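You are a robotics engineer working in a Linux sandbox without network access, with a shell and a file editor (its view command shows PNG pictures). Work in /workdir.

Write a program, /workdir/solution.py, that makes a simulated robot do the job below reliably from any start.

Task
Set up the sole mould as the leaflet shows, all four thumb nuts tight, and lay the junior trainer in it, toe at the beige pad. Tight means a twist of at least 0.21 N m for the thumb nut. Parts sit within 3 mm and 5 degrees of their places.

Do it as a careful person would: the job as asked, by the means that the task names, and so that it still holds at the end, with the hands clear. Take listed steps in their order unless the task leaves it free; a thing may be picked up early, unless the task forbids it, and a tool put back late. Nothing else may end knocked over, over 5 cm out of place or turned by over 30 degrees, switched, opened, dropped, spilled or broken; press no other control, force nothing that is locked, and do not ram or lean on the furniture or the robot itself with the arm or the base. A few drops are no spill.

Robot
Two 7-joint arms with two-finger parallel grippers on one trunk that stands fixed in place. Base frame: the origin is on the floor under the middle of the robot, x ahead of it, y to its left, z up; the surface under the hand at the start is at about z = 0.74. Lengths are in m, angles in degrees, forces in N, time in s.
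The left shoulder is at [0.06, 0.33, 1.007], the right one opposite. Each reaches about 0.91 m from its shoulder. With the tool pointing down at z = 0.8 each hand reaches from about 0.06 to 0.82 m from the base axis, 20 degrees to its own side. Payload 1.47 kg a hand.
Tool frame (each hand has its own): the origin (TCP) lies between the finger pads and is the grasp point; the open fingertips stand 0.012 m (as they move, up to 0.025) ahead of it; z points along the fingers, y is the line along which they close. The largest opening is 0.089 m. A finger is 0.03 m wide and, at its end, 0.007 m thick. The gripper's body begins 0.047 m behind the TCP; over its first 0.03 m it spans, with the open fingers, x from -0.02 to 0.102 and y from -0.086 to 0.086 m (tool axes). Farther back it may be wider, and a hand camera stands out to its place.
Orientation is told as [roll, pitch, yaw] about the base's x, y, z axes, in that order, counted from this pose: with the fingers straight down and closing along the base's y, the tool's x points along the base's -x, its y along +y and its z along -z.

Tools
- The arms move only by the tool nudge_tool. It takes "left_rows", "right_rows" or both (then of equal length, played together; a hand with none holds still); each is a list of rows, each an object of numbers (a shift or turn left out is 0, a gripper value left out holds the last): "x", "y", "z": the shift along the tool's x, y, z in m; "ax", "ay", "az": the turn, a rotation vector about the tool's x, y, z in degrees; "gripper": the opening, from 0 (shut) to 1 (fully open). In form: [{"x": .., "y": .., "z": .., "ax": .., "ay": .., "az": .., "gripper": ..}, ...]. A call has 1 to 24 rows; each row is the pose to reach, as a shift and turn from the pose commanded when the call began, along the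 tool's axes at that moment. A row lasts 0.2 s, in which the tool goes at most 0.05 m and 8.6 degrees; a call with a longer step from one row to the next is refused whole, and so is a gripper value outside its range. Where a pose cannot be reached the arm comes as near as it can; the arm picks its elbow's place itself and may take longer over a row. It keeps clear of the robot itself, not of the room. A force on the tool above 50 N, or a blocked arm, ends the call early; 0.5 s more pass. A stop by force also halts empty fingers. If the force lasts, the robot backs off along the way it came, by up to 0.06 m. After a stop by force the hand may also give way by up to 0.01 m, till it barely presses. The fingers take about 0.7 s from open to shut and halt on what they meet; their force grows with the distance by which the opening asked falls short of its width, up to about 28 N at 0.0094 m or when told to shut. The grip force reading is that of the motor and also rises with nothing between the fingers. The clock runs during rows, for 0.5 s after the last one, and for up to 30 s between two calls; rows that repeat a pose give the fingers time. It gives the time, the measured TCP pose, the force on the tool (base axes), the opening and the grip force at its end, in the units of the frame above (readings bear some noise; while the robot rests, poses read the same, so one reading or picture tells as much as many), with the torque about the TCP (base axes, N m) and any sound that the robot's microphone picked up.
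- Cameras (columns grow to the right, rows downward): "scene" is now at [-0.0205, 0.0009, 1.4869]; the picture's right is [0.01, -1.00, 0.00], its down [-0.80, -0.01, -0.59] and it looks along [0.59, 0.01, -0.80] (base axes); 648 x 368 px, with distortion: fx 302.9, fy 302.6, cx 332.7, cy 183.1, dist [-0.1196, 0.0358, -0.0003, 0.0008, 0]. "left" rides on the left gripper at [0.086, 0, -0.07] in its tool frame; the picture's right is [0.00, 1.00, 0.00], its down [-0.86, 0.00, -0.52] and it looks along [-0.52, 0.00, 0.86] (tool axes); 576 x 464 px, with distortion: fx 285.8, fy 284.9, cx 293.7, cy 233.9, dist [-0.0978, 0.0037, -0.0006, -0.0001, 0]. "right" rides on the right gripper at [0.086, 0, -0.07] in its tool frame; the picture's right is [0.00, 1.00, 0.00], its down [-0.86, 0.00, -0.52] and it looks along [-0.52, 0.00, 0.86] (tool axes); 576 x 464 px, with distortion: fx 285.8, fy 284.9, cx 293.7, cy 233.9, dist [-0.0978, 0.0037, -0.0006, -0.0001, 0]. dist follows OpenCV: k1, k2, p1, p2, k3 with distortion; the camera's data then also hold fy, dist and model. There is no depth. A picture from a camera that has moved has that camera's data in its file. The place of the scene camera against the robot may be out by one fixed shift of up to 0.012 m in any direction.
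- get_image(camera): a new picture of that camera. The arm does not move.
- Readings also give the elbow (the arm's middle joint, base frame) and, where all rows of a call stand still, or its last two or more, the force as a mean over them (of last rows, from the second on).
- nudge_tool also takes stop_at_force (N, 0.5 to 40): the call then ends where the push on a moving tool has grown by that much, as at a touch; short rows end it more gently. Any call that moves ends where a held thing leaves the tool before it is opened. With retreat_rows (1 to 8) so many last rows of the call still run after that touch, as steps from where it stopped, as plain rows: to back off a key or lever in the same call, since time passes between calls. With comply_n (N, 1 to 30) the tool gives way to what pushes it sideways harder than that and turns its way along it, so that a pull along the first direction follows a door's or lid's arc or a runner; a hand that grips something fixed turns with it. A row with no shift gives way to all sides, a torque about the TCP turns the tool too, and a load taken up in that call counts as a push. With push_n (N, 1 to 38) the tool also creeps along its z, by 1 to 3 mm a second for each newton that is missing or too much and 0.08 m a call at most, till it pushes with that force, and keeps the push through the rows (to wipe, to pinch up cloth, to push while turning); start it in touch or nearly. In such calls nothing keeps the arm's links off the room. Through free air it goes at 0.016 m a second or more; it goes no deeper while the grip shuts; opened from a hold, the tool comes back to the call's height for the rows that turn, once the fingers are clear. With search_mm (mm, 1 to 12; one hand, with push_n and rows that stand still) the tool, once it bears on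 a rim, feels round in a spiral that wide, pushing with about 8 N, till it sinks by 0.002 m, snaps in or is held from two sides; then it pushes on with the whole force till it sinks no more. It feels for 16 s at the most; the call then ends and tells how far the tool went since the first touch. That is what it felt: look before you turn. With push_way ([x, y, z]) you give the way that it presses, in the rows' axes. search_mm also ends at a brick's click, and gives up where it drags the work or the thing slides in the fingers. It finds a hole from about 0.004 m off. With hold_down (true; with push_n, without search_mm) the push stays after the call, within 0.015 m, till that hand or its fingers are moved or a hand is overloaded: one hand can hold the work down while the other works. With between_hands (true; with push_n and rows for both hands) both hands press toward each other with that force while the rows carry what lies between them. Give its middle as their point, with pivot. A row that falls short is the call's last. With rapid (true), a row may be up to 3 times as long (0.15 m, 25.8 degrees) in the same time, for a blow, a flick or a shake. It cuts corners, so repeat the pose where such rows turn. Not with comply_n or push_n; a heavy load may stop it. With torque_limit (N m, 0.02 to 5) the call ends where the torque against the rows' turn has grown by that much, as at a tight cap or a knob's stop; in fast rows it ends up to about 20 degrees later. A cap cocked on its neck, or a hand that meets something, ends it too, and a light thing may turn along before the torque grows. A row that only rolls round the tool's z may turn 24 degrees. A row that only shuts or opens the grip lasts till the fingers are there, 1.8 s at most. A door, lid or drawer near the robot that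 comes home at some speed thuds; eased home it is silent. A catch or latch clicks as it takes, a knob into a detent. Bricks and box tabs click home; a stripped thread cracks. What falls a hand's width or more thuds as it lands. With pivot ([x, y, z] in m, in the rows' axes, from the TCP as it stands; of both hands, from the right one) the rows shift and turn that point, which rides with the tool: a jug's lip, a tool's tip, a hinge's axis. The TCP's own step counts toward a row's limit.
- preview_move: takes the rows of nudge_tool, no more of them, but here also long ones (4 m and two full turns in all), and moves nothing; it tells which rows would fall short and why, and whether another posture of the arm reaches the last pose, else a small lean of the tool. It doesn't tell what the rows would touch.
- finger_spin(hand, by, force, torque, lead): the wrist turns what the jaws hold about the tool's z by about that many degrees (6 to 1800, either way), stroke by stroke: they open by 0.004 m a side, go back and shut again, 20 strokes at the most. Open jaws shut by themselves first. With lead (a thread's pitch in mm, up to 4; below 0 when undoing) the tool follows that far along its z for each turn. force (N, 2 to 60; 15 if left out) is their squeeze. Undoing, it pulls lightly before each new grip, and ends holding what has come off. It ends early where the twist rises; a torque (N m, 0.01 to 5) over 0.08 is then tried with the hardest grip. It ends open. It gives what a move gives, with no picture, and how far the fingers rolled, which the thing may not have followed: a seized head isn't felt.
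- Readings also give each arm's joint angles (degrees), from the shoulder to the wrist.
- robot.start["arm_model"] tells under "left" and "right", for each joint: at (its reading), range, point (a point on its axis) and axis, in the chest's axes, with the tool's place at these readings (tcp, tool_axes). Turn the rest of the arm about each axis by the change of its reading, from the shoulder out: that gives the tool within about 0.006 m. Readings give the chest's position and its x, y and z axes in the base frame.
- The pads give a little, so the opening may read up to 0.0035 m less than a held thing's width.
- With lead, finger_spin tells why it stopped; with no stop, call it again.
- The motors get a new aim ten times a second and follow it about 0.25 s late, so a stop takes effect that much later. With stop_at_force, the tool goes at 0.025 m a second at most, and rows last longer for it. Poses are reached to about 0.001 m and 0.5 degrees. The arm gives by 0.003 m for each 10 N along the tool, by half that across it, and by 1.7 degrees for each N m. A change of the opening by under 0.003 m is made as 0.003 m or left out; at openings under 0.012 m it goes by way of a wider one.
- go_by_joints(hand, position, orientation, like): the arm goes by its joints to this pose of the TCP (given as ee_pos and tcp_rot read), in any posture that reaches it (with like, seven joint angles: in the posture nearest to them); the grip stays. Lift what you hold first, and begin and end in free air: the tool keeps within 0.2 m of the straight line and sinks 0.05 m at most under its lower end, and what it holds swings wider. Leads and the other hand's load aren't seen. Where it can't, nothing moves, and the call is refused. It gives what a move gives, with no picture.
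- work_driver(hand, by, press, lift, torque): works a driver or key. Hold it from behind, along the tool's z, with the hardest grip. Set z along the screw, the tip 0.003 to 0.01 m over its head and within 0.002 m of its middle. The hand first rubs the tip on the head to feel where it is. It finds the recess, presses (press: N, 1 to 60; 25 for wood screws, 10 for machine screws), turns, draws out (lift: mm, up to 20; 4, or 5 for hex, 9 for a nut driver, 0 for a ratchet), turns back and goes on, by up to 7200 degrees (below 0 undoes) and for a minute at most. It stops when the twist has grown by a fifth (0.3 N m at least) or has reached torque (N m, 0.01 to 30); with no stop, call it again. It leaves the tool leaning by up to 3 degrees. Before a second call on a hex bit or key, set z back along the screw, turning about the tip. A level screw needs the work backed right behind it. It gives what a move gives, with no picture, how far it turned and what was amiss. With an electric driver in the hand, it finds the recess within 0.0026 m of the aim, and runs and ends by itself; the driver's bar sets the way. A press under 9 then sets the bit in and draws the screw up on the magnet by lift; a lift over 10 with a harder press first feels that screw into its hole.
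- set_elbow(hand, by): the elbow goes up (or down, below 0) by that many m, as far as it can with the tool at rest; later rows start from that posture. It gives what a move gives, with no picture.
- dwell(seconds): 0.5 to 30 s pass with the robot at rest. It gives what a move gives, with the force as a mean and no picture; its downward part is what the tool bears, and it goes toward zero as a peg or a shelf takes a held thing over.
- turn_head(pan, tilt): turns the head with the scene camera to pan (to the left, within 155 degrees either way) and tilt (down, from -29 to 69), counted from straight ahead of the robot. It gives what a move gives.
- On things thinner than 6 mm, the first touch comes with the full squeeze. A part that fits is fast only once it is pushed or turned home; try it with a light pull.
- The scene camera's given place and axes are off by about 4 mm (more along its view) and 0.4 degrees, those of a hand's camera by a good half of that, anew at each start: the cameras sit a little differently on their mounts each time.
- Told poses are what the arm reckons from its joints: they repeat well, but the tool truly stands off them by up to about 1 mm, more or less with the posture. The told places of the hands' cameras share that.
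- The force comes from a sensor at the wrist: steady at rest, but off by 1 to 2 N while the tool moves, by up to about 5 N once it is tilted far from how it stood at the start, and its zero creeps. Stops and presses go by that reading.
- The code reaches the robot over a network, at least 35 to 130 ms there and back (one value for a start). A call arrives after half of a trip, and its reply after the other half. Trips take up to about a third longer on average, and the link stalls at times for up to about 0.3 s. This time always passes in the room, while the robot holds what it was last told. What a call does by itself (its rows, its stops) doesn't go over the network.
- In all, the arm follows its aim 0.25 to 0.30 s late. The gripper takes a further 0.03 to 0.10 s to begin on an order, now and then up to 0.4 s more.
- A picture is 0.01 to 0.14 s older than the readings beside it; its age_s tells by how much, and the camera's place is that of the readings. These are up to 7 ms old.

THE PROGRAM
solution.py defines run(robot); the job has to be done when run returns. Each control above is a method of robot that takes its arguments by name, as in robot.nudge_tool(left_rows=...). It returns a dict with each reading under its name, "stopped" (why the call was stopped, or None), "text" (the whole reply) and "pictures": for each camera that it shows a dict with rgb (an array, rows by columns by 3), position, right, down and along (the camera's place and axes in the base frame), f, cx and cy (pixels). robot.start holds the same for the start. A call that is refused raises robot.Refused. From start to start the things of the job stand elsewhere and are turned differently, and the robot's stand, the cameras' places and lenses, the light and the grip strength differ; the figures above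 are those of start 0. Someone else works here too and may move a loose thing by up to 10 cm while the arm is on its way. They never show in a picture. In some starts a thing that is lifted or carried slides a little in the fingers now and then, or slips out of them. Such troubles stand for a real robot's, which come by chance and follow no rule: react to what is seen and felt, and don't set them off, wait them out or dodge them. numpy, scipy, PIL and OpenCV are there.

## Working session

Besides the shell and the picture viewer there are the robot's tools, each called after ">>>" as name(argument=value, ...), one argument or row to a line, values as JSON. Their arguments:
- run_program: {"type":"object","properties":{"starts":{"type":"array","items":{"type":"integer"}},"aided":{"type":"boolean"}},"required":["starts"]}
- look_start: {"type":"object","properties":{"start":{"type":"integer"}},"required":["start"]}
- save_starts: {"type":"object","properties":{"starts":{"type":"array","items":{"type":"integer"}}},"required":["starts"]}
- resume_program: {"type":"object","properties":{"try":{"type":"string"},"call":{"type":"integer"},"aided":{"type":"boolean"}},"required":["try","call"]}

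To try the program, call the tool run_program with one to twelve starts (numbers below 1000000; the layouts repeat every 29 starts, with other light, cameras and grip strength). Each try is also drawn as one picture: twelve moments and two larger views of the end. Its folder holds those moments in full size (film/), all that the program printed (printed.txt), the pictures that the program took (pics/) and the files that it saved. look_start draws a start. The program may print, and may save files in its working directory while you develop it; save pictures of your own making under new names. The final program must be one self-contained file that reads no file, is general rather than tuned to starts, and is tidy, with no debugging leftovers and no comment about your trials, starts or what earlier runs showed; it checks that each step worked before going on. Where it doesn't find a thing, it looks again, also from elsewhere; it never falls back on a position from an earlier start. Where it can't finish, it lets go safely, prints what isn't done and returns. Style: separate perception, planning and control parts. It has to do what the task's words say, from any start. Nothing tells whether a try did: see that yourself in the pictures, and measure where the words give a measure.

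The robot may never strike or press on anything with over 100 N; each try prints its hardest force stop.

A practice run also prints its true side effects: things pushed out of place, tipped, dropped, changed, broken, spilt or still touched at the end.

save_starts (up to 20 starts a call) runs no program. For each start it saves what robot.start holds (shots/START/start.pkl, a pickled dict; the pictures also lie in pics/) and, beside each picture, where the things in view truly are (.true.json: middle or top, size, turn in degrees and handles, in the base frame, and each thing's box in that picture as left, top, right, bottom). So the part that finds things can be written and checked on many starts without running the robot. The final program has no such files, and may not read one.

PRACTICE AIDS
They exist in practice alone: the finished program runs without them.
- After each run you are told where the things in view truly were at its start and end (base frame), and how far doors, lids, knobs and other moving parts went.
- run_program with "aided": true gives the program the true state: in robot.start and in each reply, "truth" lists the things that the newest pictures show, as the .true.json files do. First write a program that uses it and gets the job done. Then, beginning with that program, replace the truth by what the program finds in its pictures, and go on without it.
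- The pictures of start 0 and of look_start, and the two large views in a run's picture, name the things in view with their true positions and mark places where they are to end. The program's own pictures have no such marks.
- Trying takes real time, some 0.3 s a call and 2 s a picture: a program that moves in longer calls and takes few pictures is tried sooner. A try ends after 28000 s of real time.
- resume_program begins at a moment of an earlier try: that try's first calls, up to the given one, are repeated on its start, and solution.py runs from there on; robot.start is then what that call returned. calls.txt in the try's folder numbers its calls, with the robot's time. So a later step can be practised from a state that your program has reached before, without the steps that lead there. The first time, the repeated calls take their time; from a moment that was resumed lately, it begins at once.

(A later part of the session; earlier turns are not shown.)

```bash
cd /workdir/dev; cat parts/c_perception.py | tail -n +331
```

```text
    floor = floor + 0.012 * shape.tilts
    cell = np.clip(shape.radius / 32, 0.0012, 0.004)
    places = []
    for low, high in patches(shape, view, floor, near[:2], within, known):
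        places += Overhead(view, shape.colour, floor + shape.top, low, high, cell).best_places(shape, count + 1)
    return [flat_pose(x, y, floor, yaw) for _, x, y, yaw in sorted(places, reverse=True)[:count + 2]]


def credible(sightings, views, known, least):
    """The distinct sightings that have their colour and this much support, and are none of the known things."""
    for sighting in sightings:
        face = apply(sighting.pose, sighting.shape.face)
        sighting.support *= min(1.0, max(view.share(sighting.shape.colour, face) for view in views) / 0.6)
    return distinct([sighting for sighting in sightings if sighting.support > least and sighting.shown > 0.55
                     and not any(overlap(sighting, thing) for thing in known)])


def detect(shape, view, count=1, near=None, within=0.42, floor=TABLE_Z, known=(), least=GOOD_SUPPORT):
    """Finds up to so many things of this shape that stand on the floor, best first."""
    near = view.pose[:3, 3] if near is None else near
    sightings = [settle(shape, pose, [view]) for pose in likely_poses(shape, view, count, near, within, floor, known)]
    return credible([s for s in sightings if np.linalg.norm((s.place - near)[:2]) < within],
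                    [view], known, least)[:count]


def overlap(first, second):
    """Whether two sightings claim the same space."""
    small, large = sorted((first, second), key=lambda sighting: sighting.shape.extent)
    inner = apply(inverse(large.pose) @ small.pose, small.shape.face * (1, 1, 0.3))
    return np.mean((large.shape.room(inner) < 0.5) & (inner[:, 2] > -0.013 - 0.02 * large.shape.tilts)) > 0.35


def distinct(sightings):
    """Of sightings that claim the same space, keeps the best; one that explains more marks is better."""
    def merit(sighting):
        marks = len(sighting.shape.holes + sighting.shape.marks)
        return sighting.support * (0.6 + 0.4 * sighting.shown) + 0.1 * min(marks, 2)

    kept = []
    for sighting in sorted(sightings, key=merit, reverse=True):
        if not any(overlap(sighting, other) for other in kept):
            kept.append(sighting)
    return kept


def find_mould(view):
    """The mould in a picture of a camera that is not yet set right, or None."""
    found = [sighting for offset in (0, -0.006, 0.006)
             for sighting in detect(MOULD, view, floor=TABLE_Z + offset, least=0.4)]
    return max(found, key=lambda sighting: sighting.support, default=None)


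def solve_mount(views, apparent, frame):
    """The camera's mounting error and the mould's pose that best explain where it appears in each view."""
    spread = np.array([3, 3, 5, 0.3, 0.3, 0.3, 10, 10, 0.01, 0.05, 0.05, 3])
    motion = np.zeros(12)
    for _ in range(3):
        pose = frame @ motion_pose(motion[6:])
        rows, targets = [np.diag(1 / spread)], [-motion / spread]
        for view, seen in zip(views, apparent):
            view.pose = view.told @ motion_pose(motion[:6])
            matched = view.pose @ seen
            _, points, slopes, offset, weight = view.edge_equations(MOULD.edges, matched, 1.5)
            offset += (slopes * (points - apply(pose @ inverse(matched), points))).sum(1)
            both = np.hstack([-motion_rows(points, slopes, view.pose), motion_rows(points, slopes, pose)])
            rows.append(both * weight[:, None])
            targets.append(offset * weight)
        motion += np.linalg.lstsq(np.vstack(rows), np.concatenate(targets), rcond=None)[0]
    return motion_pose(motion[:6]), frame @ motion_pose(motion[6:])


def calibrate(views, rough):
    """From views of the mould at several turns of the hand: the camera's mounting error and the mould."""
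    mount, pose = make_pose(UP * (rough[2, 3] - TABLE_Z)), flat_pose(*rough[:2, 3], TABLE_Z, yaw_of(rough))
    for shifts in ((-5, 0, 5), (-3, 0, 3), (-1, 1)):
        starts = [(x, y, (x - y) / 2, 0, 0, 0) for x, y in itertools.product(shifts, repeat=2)]
        fits = []
        for view in views:
            view.pose = view.told @ mount
            fits.append(best_fit(fit_pose(MOULD, pose, [view], (20, 20, 10, 0.2, 0.2, 2), start=start,
                                          reaches=(7, 6, 5, 4, 3, 2, 2)) for start in starts))
        good = [(view, inverse(view.pose) @ fit.pose) for view, fit in zip(views, fits)
                if fit.support > 0.8 * max(fit.support for fit in fits)]
        mount, pose = solve_mount(*zip(*good), flat_pose(*pose[:2, 3], TABLE_Z, yaw_of(pose)))
        for view in views:
            view.pose = view.told @ mount
        mould = max((judge(MOULD, pose @ flat_pose(0, 0, 0, yaw), views) for yaw in (0, 180)),
                    key=lambda way: way.support)
        pose = mould.pose
    return mount, mould


def votes(views, colour, grid, known=()):
    """For each point of a grid, the share of the views that see it in this colour."""
    seen = sum(view.shows(grid).astype(float) for view in views)
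    share = sum(sample(view.mask(colour), view.project(grid)) for view in views) / np.maximum(seen, 1)
    for thing in known:
        share[thing.room(grid * (1, 1, 0) + UP * TABLE_Z) < 2] = 0
    return share


def find_leaflet(views, mould):
    """The leaflet's board, which hides the table beyond the mould and leans back from its foot."""
    local = level_grid((-0.6, 0.185), (0.6, 0.4), 0.004, 0.0)
    grid = apply(mould.pose, local)
    hidden = (votes(views, "table", grid) < 0.3).astype(np.uint8)
    hidden = cv2.morphologyEx(cv2.medianBlur(hidden, 5), cv2.MORPH_OPEN, np.ones((13, 13), np.uint8))
    labels = cv2.connectedComponents(hidden)[1]
    paper = np.bincount(labels.ravel(), (votes(views, "paper", grid) * (labels > 0)).ravel())
    if paper.max() < 300:
        return []
    board = labels == paper.argmax()
    columns = np.nonzero(board.any(0))[0]
    foot = local[board.argmax(0)[columns], columns, :2]
    dx, dy, x, y = cv2.fitLine(foot.astype(np.float32), cv2.DIST_L1, 0, 0.001, 0.001).ravel()
    ends = foot[np.abs(foot[:, 1] - y - (foot[:, 0] - x) * dy / dx) < 0.02, 0]
    middle = (ends.min() + ends.max()) / 2
    hinge = flat_pose(middle, y + (middle - x) * dy / dx, 0, np.degrees(np.arctan(dy / dx)))
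    pose = mould.pose @ hinge @ make_pose(rotation=turn((LEAFLET_SLOPE, 0, 0))) @ flat_pose(0, 0.16, 0)
    return [Sighting(Shape("leaflet", "paper", 6, oblong(0, 0, np.ptp(ends) / MM + 16, 330)), pose)]


def find_rails(views, grid, known):
    """The wooden rails that the clamp plates may lie on."""
    wood = (votes(views, "wood", grid + UP * 0.01, known) > 0.4).astype(np.uint8)
    rails = []
    for contour in cv2.findContours(wood, cv2.RETR_EXTERNAL, cv2.CHAIN_APPROX_SIMPLE)[0]:
        if cv2.contourArea(contour) > 12:
            outline = grid[contour[:, 0, 1], contour[:, 0, 0], :2]
            middle = outline.mean(0)
            shape = Shape("rail", "wood", 12, oblong(0, 0, 10, 10), bulk=[((outline - middle) / MM, 12)])
            rails.append(Sighting(shape, flat_pose(*middle, TABLE_Z)))
    return rails


def follow_up(thing, view, floor):
    """A closer fit of a thing that lies about where it is believed to; flat on the floor, if that suits."""
    shape, pose = thing.shape, thing.pose
    if shape.tilts or tilt_of(pose) > 2.5 or abs(pose[2, 3] - floor) > 0.003:
        free = fit_pose(shape, pose, [view], ON_RAILS if shape.tilts else (20, 20, 1, 1, 1, 20), reaches=WIDE_REACHES)
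        pose = free.pose
        if tilt_of(pose) > 1.5 or abs(pose[2, 3] - floor) > 0.002:
            return free
    flat = flat_pose(*pose[:2, 3], floor, yaw_of(pose))
    return best_fit(fit_pose(shape, flat, [view], (20, 20, 0.1 + 5 * shape.extent, 0.1, 0.1, 20), reaches=reaches)
                    for reaches in (WIDE_REACHES[2:], (14, 12) + WIDE_REACHES))


def stray(shape, pose, other):
    """How far the thing's rim is, at the most, from where it would be in the other pose."""
    rim = shape.edges[:shape.rim_count, :3] * (1, 1, 0)
    return min(np.linalg.norm(apply(pose, rim) - apply(alike, rim), axis=1).max()
               for alike in (shape.alike(other) if shape.symmetry else [make_pose(other[:3, 3], pose[:3, :3])]))


def find_swing(shape, taken, tool, view, squash):
    """How far a held shoe has swung toe up: the angle at which its last best covers the patch of its colour."""
    if tool[:3, 0] @ taken[:3, 1] > 0:      # from over the toe, the gripper hides the last
        return 0
    pivot = make_pose(apply(tool, UP * 0.04), taken[:3, :3] @ turn(UP * -90))

    def match(angle):
        pose = pivot @ make_pose(rotation=turn((0, angle, 0))) @ inverse(pivot) @ taken
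        rim = seen_edges(shape, pose, view, (0, squash), inverse(pose) @ pivot)[0][:shape.rim_count, :3]
        cover = cv2.fillPoly(np.zeros_like(view.free), [view.project(apply(pose, rim)).round().astype(np.int32)], 1)
        return ((view.mask("shaded last") - 0.5) * cover * view.free).sum()

    return max(sorted(range(-40, 41), key=abs), key=match)


def find_held(shape, taken, tool, view, squash):
    """A thing between the fingers, and whether it has slid or swung from the pose it was taken in."""
    pads = make_pose(apply(tool, UP * 0.018), tool[:3, :3] @ turn((0, -slant_of(tool), 0)))
    hold, droop = Hold(pads, squash), 12 * shape.extent
    firm = fit_pose(shape, taken, [view], (1, 0.6, 0.15, 0.2, droop, 1.5), reaches=(5, 4, 3, 2, 1.5), hold=hold)
    if firm.support > GOOD_SUPPORT and abs((firm.place - taken[:3, 3]) @ pads[:3, 0]) < 0.0018:
        return firm, False
    slides = itertools.product((0, 5, -5), (0, 3, 6, 10, -4), (0, 7, -7, 15, -15, 25, -25))
    starts = sorted(((x, 0, z, 0, swing, 0) for x, z, swing in slides),
                    key=lambda start: np.linalg.norm(np.multiply(start, (3, 0, 1, 0, 0.5, 0))))
    slid = best_fit(fit_pose(shape, taken, [view], (1, 0.6, 5, 0.2, 8, 1.5), start, WIDE_REACHES, hold)
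                    for start in starts)
    return (slid, True) if slid.support > max(firm.support - 0.03, FAIR_SUPPORT) else (firm, False)


def find_resting(shape, pose, views):
    """The thing, if it rests in this pose or within the play of a seat; otherwise None."""
    fit = fit_pose(shape, pose, views, (1.5, 1.5, 0.15 + 6 * shape.extent, 0.2, 0.2, 2), reaches=(5, 4, 3, 2, 1.5))
    near = np.linalg.norm(fit.place - pose[:3, 3]) < 0.003 and gap(fit.pose, pose)[1] < 4.5
    return fit if near and fit.support > FAIR_SUPPORT else None


def find_about(shape, pose, views):
    """From views at several angles, a thing that is roughly at this pose but may be higher or askew."""
    starts = [(0, 0, z, x, y, 0) for x, y in ((0, 0), (11, 0), (-11, 0), (0, 11), (0, -11)) for z in (0, 6, -6, 12)]
    best = Sighting(shape, pose)
    while best.support < SURE_SUPPORT:
        fit = best_fit(fit_pose(shape, best.pose, views, ASKEW, start, WIDE_REACHES) for start in starts)
        if fit.support < best.support + 0.02:
            break
        best = fit
    return best


def seconded(sighting, views):
    """The sighting with no more support than two views give it, since one alone does not tell its height."""
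    singly = [judge(sighting.shape, sighting.pose, [view], sighting.warp) for view in views]
    sighting.support = min(sighting.support, sorted(one.support * (one.shown > 0.55) for one in singly)[-2])
    return sighting


def find_lost(kind, views, near, known, guess=None):
    """From views at several angles, a thing near this point, whichever way up and whatever it lies on."""
    def likely(floors):
        shapes = [kind] + [shape for shape in FALLEN_OVER if shape.kind is kind]
        return [(shape, pose) for shape, view, floor in itertools.product(shapes, views, floors)
                for pose in likely_poses(shape, view, 1, near, 0.25, TABLE_Z + floor, known)]

    def sound(sightings, least):
        return credible([seconded(sighting, views) for sighting in sightings], views, known, least)

    found = sound((settle(shape, pose, views) for shape, pose in likely([0])), GOOD_SUPPORT)
    if not found or found[0].support < 0.85:
        rough = [fit_pose(shape, pose, views, ASKEW, reaches=WIDE_REACHES) for shape, pose in likely(FLOORS)]
        rough = sorted((s for s in rough if sound([s], 0.15)), key=lambda s: -s.support)[:8]
        askew = [find_about(s.shape, s.pose, views) for s in rough + [guess] * bool(guess)]
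        found = distinct(found + sound(askew, GOOD_SUPPORT))
    return found[0] if found else None


class Scene:
    """What is known of the table and of the things on it."""

    def __init__(self, views, moulds):
        self.moulds = {hand: mould.pose for hand, mould in moulds.items()}     # as each hand measures it
        mould = moulds[HANDS[0]]
        self.fixtures = [mould] + find_leaflet(views, mould)
        self.loose, self.fitted = [], {}
        self.take_in(views)
        self.grid = level_grid((0.3, -0.7), (1.0, 0.7), 0.004, TABLE_Z)
        self.rails = find_rails(views, self.grid, self.things)
        self.table = votes(views, "table", self.grid) > 0.3
        for thing in self.loose:
            self.table |= thing.room(self.grid) < 6

    @property
    def things(self):
        return self.fixtures + self.loose + list(self.fitted.values())

    def obstacles(self, without=None):
        return [thing for thing in self.things + self.rails if thing is not without]

    def missing(self, shape):
        return STOCK[shape] - sum(thing.shape.kind is shape for thing in self.things)

    def empty(self, seats, hand):
        """The seats that are still empty, once the things that rest in them count as fitted."""
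        for seat in seats:
            pose = self.moulds[hand] @ seat.pose
            for thing in self.loose:
                if thing.shape is seat.shape and stray(seat.shape, thing.pose, pose) < 0.0045:
                    self.loose.remove(thing)
                    thing.pose, self.fitted[seat] = pose, thing
                    break
        return [seat for seat in seats if seat not in self.fitted]

    def take_in(self, views, near=None, within=0.42):
        """Looks in the pictures for whatever is not accounted for."""
        for shape in STOCK:
            found, count = [], self.missing(shape)
            for view in views:
                if sum(s.support > SURE_SUPPORT and s.shown > 0.9 for s in found) < count:
                    found = distinct(found + detect(shape, view, count, near, within, known=self.things))
            self.loose += found[:count]

    def check_up(self, view, target, floor):
        """Brings the loose things round the target up to date, and looks again for those that have gone."""
        before = len(self.loose)
        for thing in list(self.loose):
            shape, face = thing.shape, apply(thing.pose, thing.shape.face)
            if np.linalg.norm(thing.place - target.place) > 0.12 + shape.extent or view.shows(face).mean() < 0.4:
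                continue
            fit = follow_up(thing, view, floor)
            needed = FAIR_SUPPORT if thing.amiss else GOOD_SUPPORT
            if fit.support > (needed if thing is target else SURE_SUPPORT):
                thing.pose = fit.pose
            elif thing is target or view.share("table", face) > 0.4:
                self.loose.remove(thing)
        if len(self.loose) < before:
            self.take_in([view], target.place, 0.25)
```

```bash
cd /workdir/dev; cat parts/d_kin.py parts/e_planner.py
```

```text
# ======================================================================================
# Planning
# ======================================================================================

SHOULDERS = {"left": np.array([0.06, 0.33, 1.007]), "right": np.array([0.06, -0.33, 1.007])}
UPPER_ARM, FOREARM = 0.2977, 0.3512
WRIST_BACK, WRIST_ASIDE = 0.247, 0.076      # the wrist's middle, from the TCP
REACH = 0.641                               # of the wrist's middle, from the shoulder


def lean_of(pose):
    """The level rotation vector that takes a tool pointing straight down to this direction."""
    axis = np.cross(-UP, pose[:3, 2])
    return unit(axis) * np.degrees(np.arctan2(np.linalg.norm(axis), -pose[2, 2]))


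def wrist_of(hand, position, along):
    """The wrist's middle from the shoulder, and the direction across the tool away from the shoulder."""
    flange = position - WRIST_BACK * along - SHOULDERS[hand]
    outward = unit(flange - (flange * along).sum(-1, keepdims=True) * along)
    return flange - WRIST_ASIDE * outward, outward


def posture(hand, poses):
    """For tool poses: the arm's stretch (m), the wrist's bend and its roll (0 with the camera outward)."""
    across, along, position = poses[..., :3, 0], poses[..., :3, 2], poses[..., :3, 3]
    wrist, outward = wrist_of(hand, position, along)
    stretch = np.linalg.norm(wrist, axis=-1)
    corner = np.arccos(np.clip((FOREARM ** 2 + stretch ** 2 - UPPER_ARM ** 2) / (2 * FOREARM * stretch), -1, 1))
    bend = np.degrees(np.arctan2((wrist * outward).sum(-1), (wrist * along).sum(-1)) - corner) - 12.7
    roll = np.degrees(np.arctan2((np.cross(outward, across) * along).sum(-1), (outward * across).sum(-1)))
    return stretch, bend, roll


def tool_pose(hand, position, lean=np.zeros(3), roll=0.0):
    along = turn(lean) @ -UP
    across = turn(along * roll) @ wrist_of(hand, np.asarray(position), along)[1]
    return make_pose(position, np.column_stack([across, np.cross(along, across), along]))


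def within_reach(hand, pose):
    """The pose, drawn level toward the shoulder as far as the arm needs."""
    wrist = wrist_of(hand, pose[:3, 3], pose[:3, 2])[0]
    excess = np.linalg.norm(wrist[:2]) - np.sqrt((REACH + 0.003) ** 2 - wrist[2] ** 2)
    return shifted(pose, -unit(wrist * (1, 1, 0)) * max(excess, 0))


def sweep(hand, stops, roll, step=0.042, angle=7.5):
    """Rows through the stops, along which the wrist goes on from this roll without crossing its seam."""
    marks = []
    for before, stop in zip(stops[:1] + stops, stops):
        plain = posture(hand, stop)[2]
        roll = roll + wrap(plain - roll) if gap(before, stop)[1] < 15 else plain
        marks.append(np.r_[stop[:3, 3], lean_of(stop), roll])
    rows = []
    for start, end in itertools.pairwise(marks):
        def poses(count):
            return [tool_pose(hand, mark[:3], mark[3:6], mark[6]) for mark in np.linspace(start, end, count + 1)]

        pace = max((np.array(gap(*pair)) / (step, angle)).max() for pair in itertools.pairwise(poses(6)))
        rows += [within_reach(hand, pose) for pose in poses(int(6 * pace) + 1)[1:]]
    return rows


def camera_above(x, y, height, heading):
    """A tool pose in which the free part of the picture looks straight down on (x, y)."""
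    rotation = turn(UP * heading) @ turn((0, -15, 0)) @ np.diag([1.0, -1.0, -1.0])
    return make_pose(np.array([x, y, TABLE_Z + height]) - rotation @ CAMERA_PLACE, rotation)


def camera_toward(hand, point, distance, roll, lean, pitch=15):
    """A tool pose in which the camera sees the point at this pitch from the tool; a lean lifts the camera's side."""
    rotation = tool_pose(hand, point, roll=roll)[:3, :3] @ turn((0, lean, 0))
    sight = CAMERA_PLACE + distance * turn((0, -pitch, 0)) @ UP
    return make_pose(point - rotation @ sight, rotation)


def side_of(hand):
    return 1 if hand == "left" else -1


def parking_pose(hand):
    return tool_pose(hand, (0.51, 0.56 * side_of(hand), 1.03))


def survey_poses(hand):
    """Views of this hand's half of the table, from its end to the middle."""
    side = side_of(hand)
    return [camera_above(0.6, side * y + 0.03, 0.38, 90 * side) for y in (0.52, 0.32, 0.12)]


def calibration_poses(hand, point):
    """Views of a point at very different rolls, leans and distances."""
    ways = ((0.24, 135, 0), (0.26, 70, 28), (0.21, 0, 0), (0.26, -70, 28), (0.24, -135, 0))
    return [camera_toward(hand, point, distance, roll * side_of(hand), lean) for distance, roll, lean in ways]


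def search_poses(hand, point):
    """Views of a point from three sides."""
    return [within_reach(hand, camera_toward(hand, point, 0.29, roll, 4, pitch=24)) for roll in (120, 0, -120)]


STATIONS = [np.array([x, y, TABLE_Z]) for x in (0.45, 0.76) for y in (-0.54, -0.27, 0.0, 0.27, 0.54)]

LEANS = (0, 8, -8, 16, -16, 24, -24, 32, -32, 40, -40, 48, -48, 55, -55)
SKEWS = (0, 12, -12, 24, -24, 36, -36)
HOVER = 0.007           # above the guides, where a thing is lined up
LIFT = 0.04             # straight up from where it lay
LEAST_ROOM = 1.4
AWKWARD = 9             # a cost above which another way is sought


@dataclass(eq=False)
class Grip:
    pose: np.ndarray                # of the tool, in the thing's frame
    width: float
    lean: float = 0.0
    cost: float = 0.0
    approach: np.ndarray = None     # the tool's pose before the closing fingers turn the thing square
    skew: float = 0.0


def site_grips(shape, site, side, lean):
    """The grip at this site and, for far things, the same one from somewhat aside."""
    outline = along_outline(shape.bulk[-1][0], 0, 0.5)[:, :3]
    pad = np.array([(x, 0, z) for x in range(-15, 16) for z in range(-39, 1)]) * MM
    frame = flat_pose(site.x * MM, site.y * MM, site.low * MM, site.heading + side)
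    rotation = turn((0, lean, 0)) @ HAND_DOWN
    along, _, height = rotation @ pad.T
    depth = shape.top - site.low * MM
    touching = along[height - height.min() <= depth]
    x, y, _ = apply(inverse(frame), outline).T
    between = y[(np.abs(x) <= np.ptp(touching) / 2) & (np.abs(y) <= site.span * MM / 2)]
    tip = np.array([-(touching.min() + touching.max()) / 2, (between.min() + between.max()) / 2, -height.min()])
    tool = make_pose(tip - rotation[:, 2] * fingertip(np.ptp(between)), rotation)
    if shape.righted:       # the fingers have to clear the table after the quarter turn as well
        up = frame[:3, :3].T @ shape.righted_axes[1]
        corners = apply(inverse(shape.righting) @ frame, tip + pad[[39, -1]] @ rotation.T)
        if up @ rotation[:, 2] < 0:
            tool = shifted(tool, up * max((2 - shape.give) * MM - corners[:, 2].min(), 0))
    cost = site.handicap + (lean / 30) ** 2 * (1 + 0.01 / depth)
    if shape.swings and (frame @ tool)[1, 0] > 0:       # its swing shows only from over the heel
        cost += 4
    return [Grip(frame @ tool, np.ptp(between), lean, cost + 7 * np.sqrt(abs(skew)),
                 frame @ flat_pose(0, 0, 0, skew) @ tool, skew)
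            for skew in (SKEWS if abs(lean) >= 40 and shape.symmetry and not shape.righted else [0])]


@cache
def grips(shape):
    """All ways to hold a shape: at each site, either way round, leaning about the line of closing."""
    return [grip for site, side, lean in itertools.product(shape.sites, (-90, 90), LEANS)
            if not 0 < abs(lean) < site.least_lean for grip in site_grips(shape, site, side, lean)]


def strain(hand, poses, rise):
    """How awkward tool poses are, with the way straight up from them; infinite if out of reach."""
    stretch, bend, roll = posture(hand, poses)
    stretch = np.maximum(stretch, posture(hand, make_pose(UP * rise) @ poses)[0])
    cost = 0.8 * (roll / 160) ** 4 + 25 * np.maximum(stretch - 0.625, 0) + 0.3 * np.maximum(15 - bend, 0)
    askew, downward, camera = np.abs(poses[..., 2, 1]), -poses[..., 2, 2], poses[..., 2, :] @ (0.102, 0, -0.047, 1)
    fine = (stretch < REACH) & (bend > 3) & (np.abs(roll) < 160) & (askew < 0.7) & (downward > 0.5) & (camera > TABLE_Z)
    return np.where(fine, cost + 3 * askew ** 2, np.inf)


def room_for(points, obstacles):
    """The least room (mm) between the points and the table or any obstacle."""
    least = min(FAR, 3 * (points[:, 2].min() - TABLE_Z) / MM)
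    low, high = points.min(0), points.max(0)
    for thing in obstacles:
        reach = thing.shape.extent + FAR * MM
        top = thing.place[2] + thing.shape.top + 0.07 + reach * np.linalg.norm(thing.pose[2, :2])
        if low[2] < top and (low[:2] - reach < thing.place[:2]).all() and (thing.place[:2] < high[:2] + reach).all():
            least = min(least, thing.room(points[points[:, 2] < top]).min())
    return least


def crowding(room):
    return 0.5 * max(4.5 - room, 0) if room >= LEAST_ROOM else np.inf


def take_room(scene, thing, tool, grip):
    """The cost of reaching down to a thing among its neighbours, and the best opening for it."""
    tool = raised(tool, thing.shape.give * MM + max(TABLE_Z - thing.place[2], 0))
    shut = room_for(apply(tool, gripper_points(grip.width)), scene.obstacles(without=thing))
    choices = []
    for extra, handicap in ((9, 0.0), (4, 0.3), (1, 0.6)):
        opening = min(grip.width + (thing.shape.slack + extra + 0.6 * abs(grip.skew)) * MM, FULL_OPENING)
        room = min(shut, room_for(apply(tool, gripper_points(opening)), scene.obstacles()))
        choices.append((crowding(room) + handicap, opening))
        if room >= min(shut, 4.5):
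            break
    return min(choices)


def put_room(scene, thing, tool, width):
    """The cost of letting go with the tool at this pose; a thin thing may be let go a little higher."""
    tool = raised(tool, 1.5 * thing.shape.give * MM)
    return crowding(min(room_for(apply(tool, gripper_points(opening)), scene.obstacles(without=thing))
                        for opening in (width, width + thing.shape.slack * MM)))


def cheapest(costs, extra_cost):
    """The index with the least sum of its cost and its extra cost, which is worked out sparingly."""
    best = np.inf, None
    for index in np.argsort(costs):
        if costs[index] >= best[0]:
            break
        best = min(best, (costs[index] + extra_cost(index), index), key=lambda pair: pair[0])
    return best


@dataclass(eq=False)
class Plan:
    """How one hand takes a thing to a seat."""
    hand: str
    thing: Sighting
    grip: Grip
    pick: np.ndarray        # the tool's pose as it takes the thing
    opening: float
    seat: Seat
    goal: np.ndarray        # the thing's pose in the seat
    cost: float


def seat_poses(scene, hand, seats):
    return [(seat, goal) for seat in seats for goal in seat.shape.alike(scene.moulds[hand] @ seat.pose)]


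def plan_put(scene, hand, thing, grip, seats, roll):
    """The best seat for a thing held in this grip, as (cost, seat, the thing's pose there), or None."""
    goals = seat_poses(scene, hand, seats)
    puts = np.array([goal for _, goal in goals]) @ grip.pose
    costs = strain(hand, puts, seats[0].entry + HOVER) + np.abs(posture(hand, puts)[2] - roll) / 400
    cost, best = cheapest(costs, lambda k: put_room(scene, thing, puts[k], grip.width))
    return None if best is None else (cost, *goals[best])


def plan_grip(scene, hand, thing, grip, seats, roll):
    """The best plan with this one grip, or None."""
    picks = np.array(thing.shape.alike(thing.pose)) @ grip.approach
    costs = strain(hand, picks, LIFT) + np.abs(posture(hand, picks)[2] - roll) / 400
    cost, best = cheapest(costs, lambda k: take_room(scene, thing, picks[k], grip)[0])
    put = best is not None and plan_put(scene, hand, thing, grip, seats, posture(hand, picks[best])[2])
    if not put:
        return None
    opening = take_room(scene, thing, picks[best], grip)[1]
    return Plan(hand, thing, grip, picks[best], opening, put[1], put[2], grip.cost + cost + put[0])


def plan_direct(scene, things, seats, rolls, barred=()):
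    """The best way to take one of the things to one of the seats; rolls holds the hands on offer."""
    shape = seats[0].shape
    tools = np.array([grip.pose for grip in grips(shape)])[:, None]
    approaches = np.array([grip.approach for grip in grips(shape)])[:, None]
    choices, bounds, plans = [], [], {}
    for hand in rolls:
        goals = np.array([goal for _, goal in seat_poses(scene, hand, seats)])
        put = strain(hand, goals @ tools, seats[0].entry + HOVER).min(1)
        for thing in things:
            pick = strain(hand, np.array(shape.alike(thing.pose)) @ approaches, LIFT).min(1)
            for grip, cost in zip(grips(shape), pick + put):
                if (hand, thing, grip) not in barred and not (grip.skew and seats[0].entry):
                    choices.append((hand, thing, grip, seats, rolls[hand]))
                    bounds.append(grip.cost + cost)

    def surplus(index):
        plans[index] = plan_grip(scene, *choices[index])
        return plans[index].cost - bounds[index] if plans[index] else np.inf

    return plans.get(cheapest(bounds, surplus)[1])


def free_spots(scene, thing, near):
    """Places on the table with room for the thing however it is turned, the best first."""
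    cell, wanted = scene.grid[0, 1, 0] - scene.grid[0, 0, 0], 0.07 if thing.shape.righted else 0.03
    free = scene.table.copy()
    for other in scene.obstacles(without=thing):
        free &= other.room(scene.grid) > 2
    free = cv2.copyMakeBorder(free.astype(np.uint8), 1, 1, 1, 1, cv2.BORDER_CONSTANT)
    spare = cv2.distanceTransform(free, cv2.DIST_L2, 5)[1:-1, 1:-1] * cell - thing.shape.extent
    cost = np.linalg.norm(scene.grid[..., :2] - near[:2], axis=2) + 5 * np.maximum(wanted - spare, 0)
    cost[spare < 0] = np.inf
    while np.isfinite(cost).any():
        spot = scene.grid[np.unravel_index(cost.argmin(), cost.shape)]
        yield spot
        cost[np.linalg.norm(scene.grid - spot, axis=2) < 0.06] = np.inf


def table_seat(scene, shape, spot, yaw, lie=np.eye(4)):
    return Seat(shape, inverse(scene.moulds[HANDS[0]]) @ flat_pose(*spot, yaw) @ lie)


def table_yaws(shape):
    return np.arange(0, 360 / (shape.symmetry or 360), 30)


def plan_righting(scene, thing, rolls, barred, spots=None):
    """A plan that lays a thing which has fallen over on a free place, turned by a quarter toward upright."""
    shape, near = thing.shape, np.array([0.57, np.copysign(0.3, thing.place[1]), TABLE_Z])

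    def leads_on(spot, yaw):
        onward = plan_righting(scene, Sighting(shape.righted, flat_pose(*spot, yaw)), rolls, (), [spot])
        return onward and onward.cost < AWKWARD

    for spot in spots or itertools.islice(free_spots(scene, thing, near), 12):
        seats = [table_seat(scene, shape, spot, yaw, inverse(shape.righting)) for yaw in range(0, 360, 30)
                 if not shape.righted.righted or leads_on(spot, yaw)]
        if plan := seats and plan_direct(scene, [thing], seats, rolls, barred):
            return plan
    return None


def plan_onward(scene, things, seats, rolls, barred):
    if things[0].shape.righted:
        return plan_righting(scene, things[0], rolls, barred)
    return plan_direct(scene, things, seats, rolls, barred)


def plan_relay(scene, thing, seats, rolls, barred):
    """A plan that lays the thing on the table where there is a good way onward for it."""
    shape, lies, plans = thing.shape, thing.pose, []
    for spot in itertools.islice(free_spots(scene, thing, scene.fixtures[0].place - (0.06, 0, 0)), 12):
        for yaw in table_yaws(shape):
            first = plan_direct(scene, [thing], [table_seat(scene, shape, spot, yaw)], rolls, barred)
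            thing.pose = flat_pose(*spot, yaw)
            onward = first and plan_onward(scene, [thing], seats, rolls, barred)
            thing.pose = lies
            if onward:
                first.cost = 0.6 * first.cost + onward.cost + 3
                plans.append(first)
        if any(plan.cost < 15 + 0.6 * plan.grip.cost for plan in plans):
            break
    return min(plans, key=lambda plan: plan.cost, default=None)


def plan_transfer(scene, seats, rolls, barred):
    """The next move toward filling the seats; what has fallen over or on something comes first."""
    loose = [thing for thing in scene.loose if thing.shape.kind is seats[0].shape]
    upright = [thing for thing in loose if not thing.shape.righted]
    for things in filter(None, [[thing] for thing in loose if thing.amiss] + [upright]):
        plans = [plan_onward(scene, things, seats, rolls, barred)]
        if not plans[0] or plans[0].cost > AWKWARD:
            plans += [plan_relay(scene, thing, seats, rolls, barred) for thing in things]
        if any(plans):
            return min(filter(None, plans), key=lambda plan: plan.cost)
    return None


def plan_set_down(scene, plan, held, roll):
    """Where to lay a thing down again, as its pose and the tool's: where it lay, or on a free place near that."""
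    shape, lay = plan.thing.shape, plan.pick @ inverse(plan.grip.approach)
    places = ([table_seat(scene, shape, spot, yaw) for yaw in table_yaws(shape)]
              for spot in itertools.islice(free_spots(scene, plan.thing, lay[:3, 3]), 12))
    first = [[table_seat(scene, shape, lay[:3, 3], yaw_of(lay))]] if lay[2, 3] < TABLE_Z + 0.002 else []
    for seats, grip in ((seats, grip) for seats in itertools.chain(first, places) for grip in (held, plan.grip)):
        if put := plan_put(scene, plan.hand, plan.thing, grip, seats, roll):
            return put[2], put[2] @ grip.pose
    return lay, plan.pick


def lifted_clear(hand, pose, points, obstacles, room=24):
    """The tool's pose, raised within reach until the points on the tool have this much room."""
    while room_for(apply(within_reach(hand, pose), points), obstacles) < room:
        pose = raised(pose, 0.004)
    return within_reach(hand, pose)


def route(hand, start, goal, roll, points, obstacles):
    """Rows from start to goal that rise once, no sooner and no higher than the points on the tool need."""
    def climb(rows):
        z = -np.inf
        for row in rows:
            z = lifted_clear(hand, raised(row, max(z - row[2, 3], 0)), points, obstacles, room=36)[2, 3]
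            yield z

    rows = [start] + sweep(hand, [start, goal], roll)
    heights = maximum_filter1d(np.minimum(list(climb(rows)), list(climb(rows[::-1]))[::-1]), 3)
    over = [within_reach(hand, raised(row, z - row[2, 3])) for row, z in zip(rows, heights)]
    return sweep(hand, [start, over[0], *over, over[-1], goal], roll)


def descent(height, entry):
    """Heights on the way down into a seat: close together where the thing may touch."""
    heights = []
    while height > 0.0005:
        near = min(abs(height - entry), height) < 0.005
        height = max(height - (0.002 if near else 0.004), 0.0)
        heights.append(height)
    return heights


@dataclass
class Strokes:
    """How a hand turns a nut: its grip, the heading at which a stroke begins, and the stroke's length."""
    hand: str
    grip: Grip
    heading: float
    length: float


def plan_strokes(scene, seat):
    """The strokes that run the nut in this seat down soonest, and the most upright ones for tightening it."""
    headings, plans = np.arange(360, -360, -15), []
    for hand, grip in itertools.product(HANDS, grips(NUT)[:len(LEANS)]):
        tools = np.array([scene.moulds[hand] @ seat.pose @ flat_pose(0, 0, 0, yaw) @ grip.pose for yaw in headings])
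        free = np.isfinite(strain(hand, tools, 0.02)) & (np.abs(posture(hand, tools)[2]) < 145)
        if abs(grip.lean) > 40 or free.sum() < 10:
            continue
        for k in np.nonzero(free[:24])[0]:
            low = raised(tools[k], (NUT_DOWN - THREAD_START) * MM)
            free[k::24] = np.isfinite(put_room(scene, scene.fitted[seat], low, grip.width + 0.004))
        for first in range(24):
            length = min(30 * ((np.argmin(np.r_[free[first:], False]) - 1) // 2), 270)
            if length >= 60:
                plans.append(Strokes(hand, grip, headings[first], length))
    plans.sort(key=lambda strokes: strokes.grip.cost + 240 / strokes.length)
    return plans and (plans[0], min(plans, key=lambda strokes: abs(strokes.grip.lean)))
```

```bash
cd /workdir/dev; cat parts/f_control.py
```

```text
# ======================================================================================
# Control
# ======================================================================================

ROW_NAMES = ("x", "y", "z", "ax", "ay", "az")
MOST_ROWS = 24
TOUCH = 4.5             # N, ends a guarded move
FULL_TORQUE = 0.32      # N m, leaves a margin over what counts as tight
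PROOF_TORQUES = (0.28, 0.26, 0.24, 0.22, 0.22, 0.21, 0.21, 0.21)     # for fingers that slip before that


class Mishap(Exception):
    """A step went wrong in a way that a new look and another try may put right."""


class Arm:
    """One arm with its gripper and camera."""

    def __init__(self, robot, hand):
        self.robot, self.hand, self.readings = robot, hand, robot.start
        self.aim = self.pose          # the pose last commanded
        self.mount = np.eye(4)        # the camera's true pose against its told one
        self.table_colour = None

    def reading(self, name):
        return np.asarray(self.readings[f"{self.hand}_{name}"], float)

    @property
    def pose(self):
        rotation = Rotation.from_euler("xyz", self.reading("tcp_rot"), degrees=True).as_matrix()
        return make_pose(self.reading("ee_pos"), rotation @ HAND_DOWN)

    @property
    def opening(self):
        return float(self.reading("gripper_width"))

    @property
    def gripping(self):
        """Whether there is anything between fingers that were told to shut."""
        return self.opening > 0.004

    @property
    def roll(self):
        """The wrist's roll, counted on the same side of its seam as the last joint."""
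        joint = -side_of(self.hand) * self.reading("joint angles")[6]
        return joint + wrap(posture(self.hand, self.aim)[2] - joint)

    def twist(self, point):
        """The torque on the tool about the upright line through the point."""
        return (self.reading("ft_torque") + np.cross(self.pose[:3, 3] - point, self.reading("force")))[2]

    def look(self):
        picture = self.robot.get_image(camera=self.hand)["pictures"][self.hand]
        return View(picture, self.opening, self.mount, self.table_colour)

    def look_from(self, pose):
        self.move(pose)
        return self.look()

    def _rows(self, poses, opening):
        steps = [inverse(self.aim) @ pose for pose in poses]
        rows = [dict(zip(ROW_NAMES, np.r_[step[:3, 3], turn_vector(step)].tolist())) for step in steps]
        if opening is not None:
            for row, width in zip(rows, np.broadcast_to(opening, len(rows))):
                row["gripper"] = float(np.clip(width / FULL_OPENING, 0, 1))
        return {f"{self.hand}_rows": rows}

    def follow(self, poses, opening=None, **options):
        """Plays the poses as rows and tells whether the tool got to the last."""
        for first in range(0, len(poses), MOST_ROWS):
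            batch = poses[first:first + MOST_ROWS]
            self.readings = self.robot.nudge_tool(**self._rows(batch, opening), **options)
            if self.readings["stopped"]:
                self.aim = self.pose
                return False
            distance, angle = gap(self.pose, batch[-1])
            self.aim = blend(batch[-1], self.pose, 0.3 / max(1, distance / 0.002))
            if distance > 0.008 or angle > 4:
                return False
        return True

    def move(self, *goals, opening=None):
        return self.follow(sweep(self.hand, [self.aim, *goals], self.roll), opening)

    def slide(self, goal, step, opening=None, **options):
        """A straight move in rows no longer than the step."""
        return self.follow(line(self.aim, goal, step), opening, **options)

    def feel(self, goal, step, force=TOUCH):
        """A straight move that ends at a touch."""
        return self.slide(goal, step, stop_at_force=force)

    def grip(self, opening):
        self.follow([self.aim], opening)

    def travel(self, goal, points, obstacles, opening=None):
        """Takes the points on the tool over the obstacles to the goal."""
        if not self.follow(route(self.hand, self.aim, goal, self.roll, points, obstacles), opening):
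            raise Mishap(f"the {self.hand} arm did not get through ({self.readings['stopped']})")

    def lift_elbow(self):
        """In free air, brings an elbow that has swung far aside back over the arm."""
        joints = self.reading("joint angles")
        if abs(joints[2]) > 55:
            offset = self.pose[:3, 3] - SHOULDERS[self.hand]
            inward = -side_of(self.hand) * np.degrees(np.arctan2(offset[1], offset[0]))
            with suppress(self.robot.Refused):
                self.readings = self.robot.go_by_joints(
                    hand=self.hand, position=self.reading("ee_pos").tolist(),
                    orientation=self.reading("tcp_rot").tolist(), like=[inward, 0, 0, 90, 0, 80, 0])
                self.aim = self.pose


class Load:
    """A thing in an arm's grip."""

    def __init__(self, arm, plan):
        self.arm, self.plan, self.thing, self.shape = arm, plan, plan.thing, plan.thing.shape
        self.width = arm.opening if plan.grip.skew else plan.grip.width
        miss = inverse(arm.pose) @ plan.pick      # closing fingers take up all of it but that along the pads
        miss = make_pose(miss[:3, 3] * (1, 0, 1), turn(turn_vector(miss) * (0, 1, 0)))
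        self.hold = self.taken = miss @ inverse(plan.grip.pose)       # the thing's pose in the tool frame

    @property
    def pose(self):
        return self.arm.pose @ self.hold

    @property
    def held(self):
        tolerance = 0.004 + (0.3 if self.shape.soft else 0.15) * self.width
        return self.arm.gripping and abs(self.arm.opening - self.width) < tolerance

    @property
    def grip(self):
        return Grip(inverse(self.hold), self.width)

    @property
    def points(self):
        return np.vstack([gripper_points(self.width), apply(self.hold, self.shape.hull)])

    def tool_for(self, pose):
        return pose @ inverse(self.hold)

    def measure(self):
        """Sees how the thing sits between the fingers, and tells whether it has slid far."""
        tool, squash = self.arm.pose, max(99 - 100 * self.arm.opening / self.width, 0)
        self.thing.pose, view = self.pose, self.arm.look()
        if not self.held:
            raise Mishap(f"the {self.shape.name} has slipped")
        if self.shape.swings:
            if not -3 < find_swing(self.shape, self.pose, tool, view, squash) < 25:
                raise Mishap(f"the {self.shape.name} hangs askew")
            return False
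        seen, slid = find_held(self.shape, tool @ self.taken, tool, view, squash)
        if seen.support < 0.4:
            raise Mishap(f"the {self.shape.name} is not in the fingers as it was taken")
        far = stray(self.shape, seen.pose, self.pose) > 0.004
        self.hold, self.thing.pose = inverse(tool) @ seen.pose, seen.pose
        if slid:
            self.taken = self.hold
        return far

    def carry(self, tool, obstacles):
        """Takes the tool to a place above this pose from which it can go straight down."""
        points = self.points
        self.arm.travel(lifted_clear(self.arm.hand, tool, points, obstacles), points, obstacles)

    def lower(self, goal, entry):
        """Lowers the thing along its guides, giving way to them, and tells how high above the goal it ends."""
        arm, idle, stalls = self.arm, self.arm.reading("force"), 0
        while True:
            before = self.pose[2, 3] - goal[2, 3]
            arm.follow([raised(arm.aim, z - before) for z in descent(before, entry)], stop_at_force=TOUCH)
            height, push = self.pose[2, 3] - goal[2, 3], (arm.reading("force") - idle) * (1, 1, 0)
            stalls += before - height < 0.003
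            if stalls == 3 or not self.held or not max(1.8, self.shape.give) * MM < height < entry:
                return height
            arm.slide(shifted(arm.aim, unit(push) * 0.0007 * min(np.linalg.norm(push), 1) + UP * 0.001), 0.002)

    def insert(self, goal, entry):
        """Puts the thing over its guides and down; where it lands on them, it tries a little aside."""
        across = self.tool_for(goal)[:3, 1]
        along = np.cross(across, UP)
        for x, y in ((0, 0), (1, 0), (-1, 0), (0, 1), (0, -1), (2, 0), (-2, 0), (0, 0)):
            aside = 0.0011 * (x * along + y * across)
            self.arm.slide(self.tool_for(shifted(goal, aside + UP * (entry + HOVER))), 0.01)
            height = self.lower(goal, entry)
            self.measure()
            if max(height, stray(self.shape, self.pose, goal) - 0.002) < max(entry - 0.005, 0.003):
                return
            if height > entry + 0.004:
                break
            self.arm.slide(raised(self.arm.aim, entry + HOVER - height), 0.01)
        raise Mishap(f"the {self.shape.name} does not go in")

    def let_go(self):
        """Opens the fingers a little and draws them straight up, past the thing's top."""
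        arm = self.arm
        depth = apply(self.pose, self.shape.hull)[:, 2].max() - apply(arm.aim, gripper_points(self.width))[:, 2].min()
        arm.grip(max(self.width, arm.opening) + self.shape.slack * MM)
        arm.slide(within_reach(arm.hand, raised(arm.aim, max(depth + 0.01, 0.045))), 0.015)


class Spinner:
    """Turns a nut down its stud with the fingers."""

    def __init__(self, arm, stud, strokes, turned):
        self.arm, self.strokes, self.opening = arm, strokes, strokes.grip.width + 0.008
        self.stud = stud @ flat_pose(0, 0, 0, strokes.heading)
        self.angle = 0.0        # of the hand, from the start of a stroke
        self.turned = turned    # of the nut, in all

    def nut_pose(self, further=0.0):
        sunk = min((self.turned + further) / 360 * THREAD_PITCH, (THREAD_START - NUT_DOWN) * MM)
        return raised(self.stud, -sunk)

    def tool_at(self, angle, further=0.0):
        return self.nut_pose(further) @ flat_pose(0, 0, 0, -angle) @ self.strokes.grip.pose

    def _swing(self, by, gripping, pace, **options):
        """Turns the hand about the stud at so many degrees a row and tells whether it got all the way."""
        pace = min(pace, 7.5) if self.strokes.grip.lean else pace
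        steps = np.linspace(0, by, int(abs(by) / pace) + 2)[1:]
        done = self.arm.follow([self.tool_at(self.angle + step, step * gripping) for step in steps],
                               rapid=bool(pace > 8), **options)
        reached = -yaw_of(inverse(self.stud) @ self.arm.aim @ inverse(self.strokes.grip.pose))
        made = by / 2 + wrap(reached - self.angle - by / 2)
        self.angle += made
        self.turned += made * gripping
        return done

    def _new_grip(self, back, squeeze):
        """Opens, goes back by this angle and closes again; gives the torque that the closing has put on."""
        self.arm.grip(self.opening)
        self._swing(-back, gripping=False, pace=20)
        idle = self.arm.twist(self.stud[:3, 3])
        self.arm.grip(squeeze)
        return self.arm.twist(self.stud[:3, 3]) - idle

    def _meets(self, torque):
        """A slow stroke with the hardest grip, which tells whether the nut stood against this torque.

        Fingers that slip open while they still turn: at rest on a corner they would twist the nut back.
        """
        limit = max(torque - self._new_grip(self.angle, 0), 0.1)
        self._swing(61, gripping=True, pace=3, opening=[0] * 16 + [self.opening] * 5, torque_limit=float(limit))
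        return "torque" in (self.arm.readings["stopped"] or "") and self.arm.gripping

    def engage(self):
        return self.arm.feel(self.tool_at(0.0), 0.004)

    def run_down(self):
        """Turns with a light grip, going back by whole flats, until the nut bears on the plate."""
        while self.turned < 3600:
            self._new_grip(30 * ((self.angle + 5) // 30), self.strokes.grip.width - 0.006)
            free = self._swing(self.strokes.length - self.angle, gripping=True, pace=20, torque_limit=0.1)
            if not free and self.turned > 1500:
                return True
        return False

    def draw_tight(self):
        """Turns on until two fresh grips have met the full torque, or else until the nut is proved tight."""
        met = 0
        for _ in range(4):
            met += self._meets(FULL_TORQUE)
            if met == 2:
                return True
        proved = any(self._meets(torque) for torque in PROOF_TORQUES)
        return self._meets(FULL_TORQUE) or proved

    def leave(self):
        self.arm.grip(self.opening)
        self.arm.slide(within_reach(self.arm.hand, raised(self.arm.aim, 0.04)), 0.015)
```

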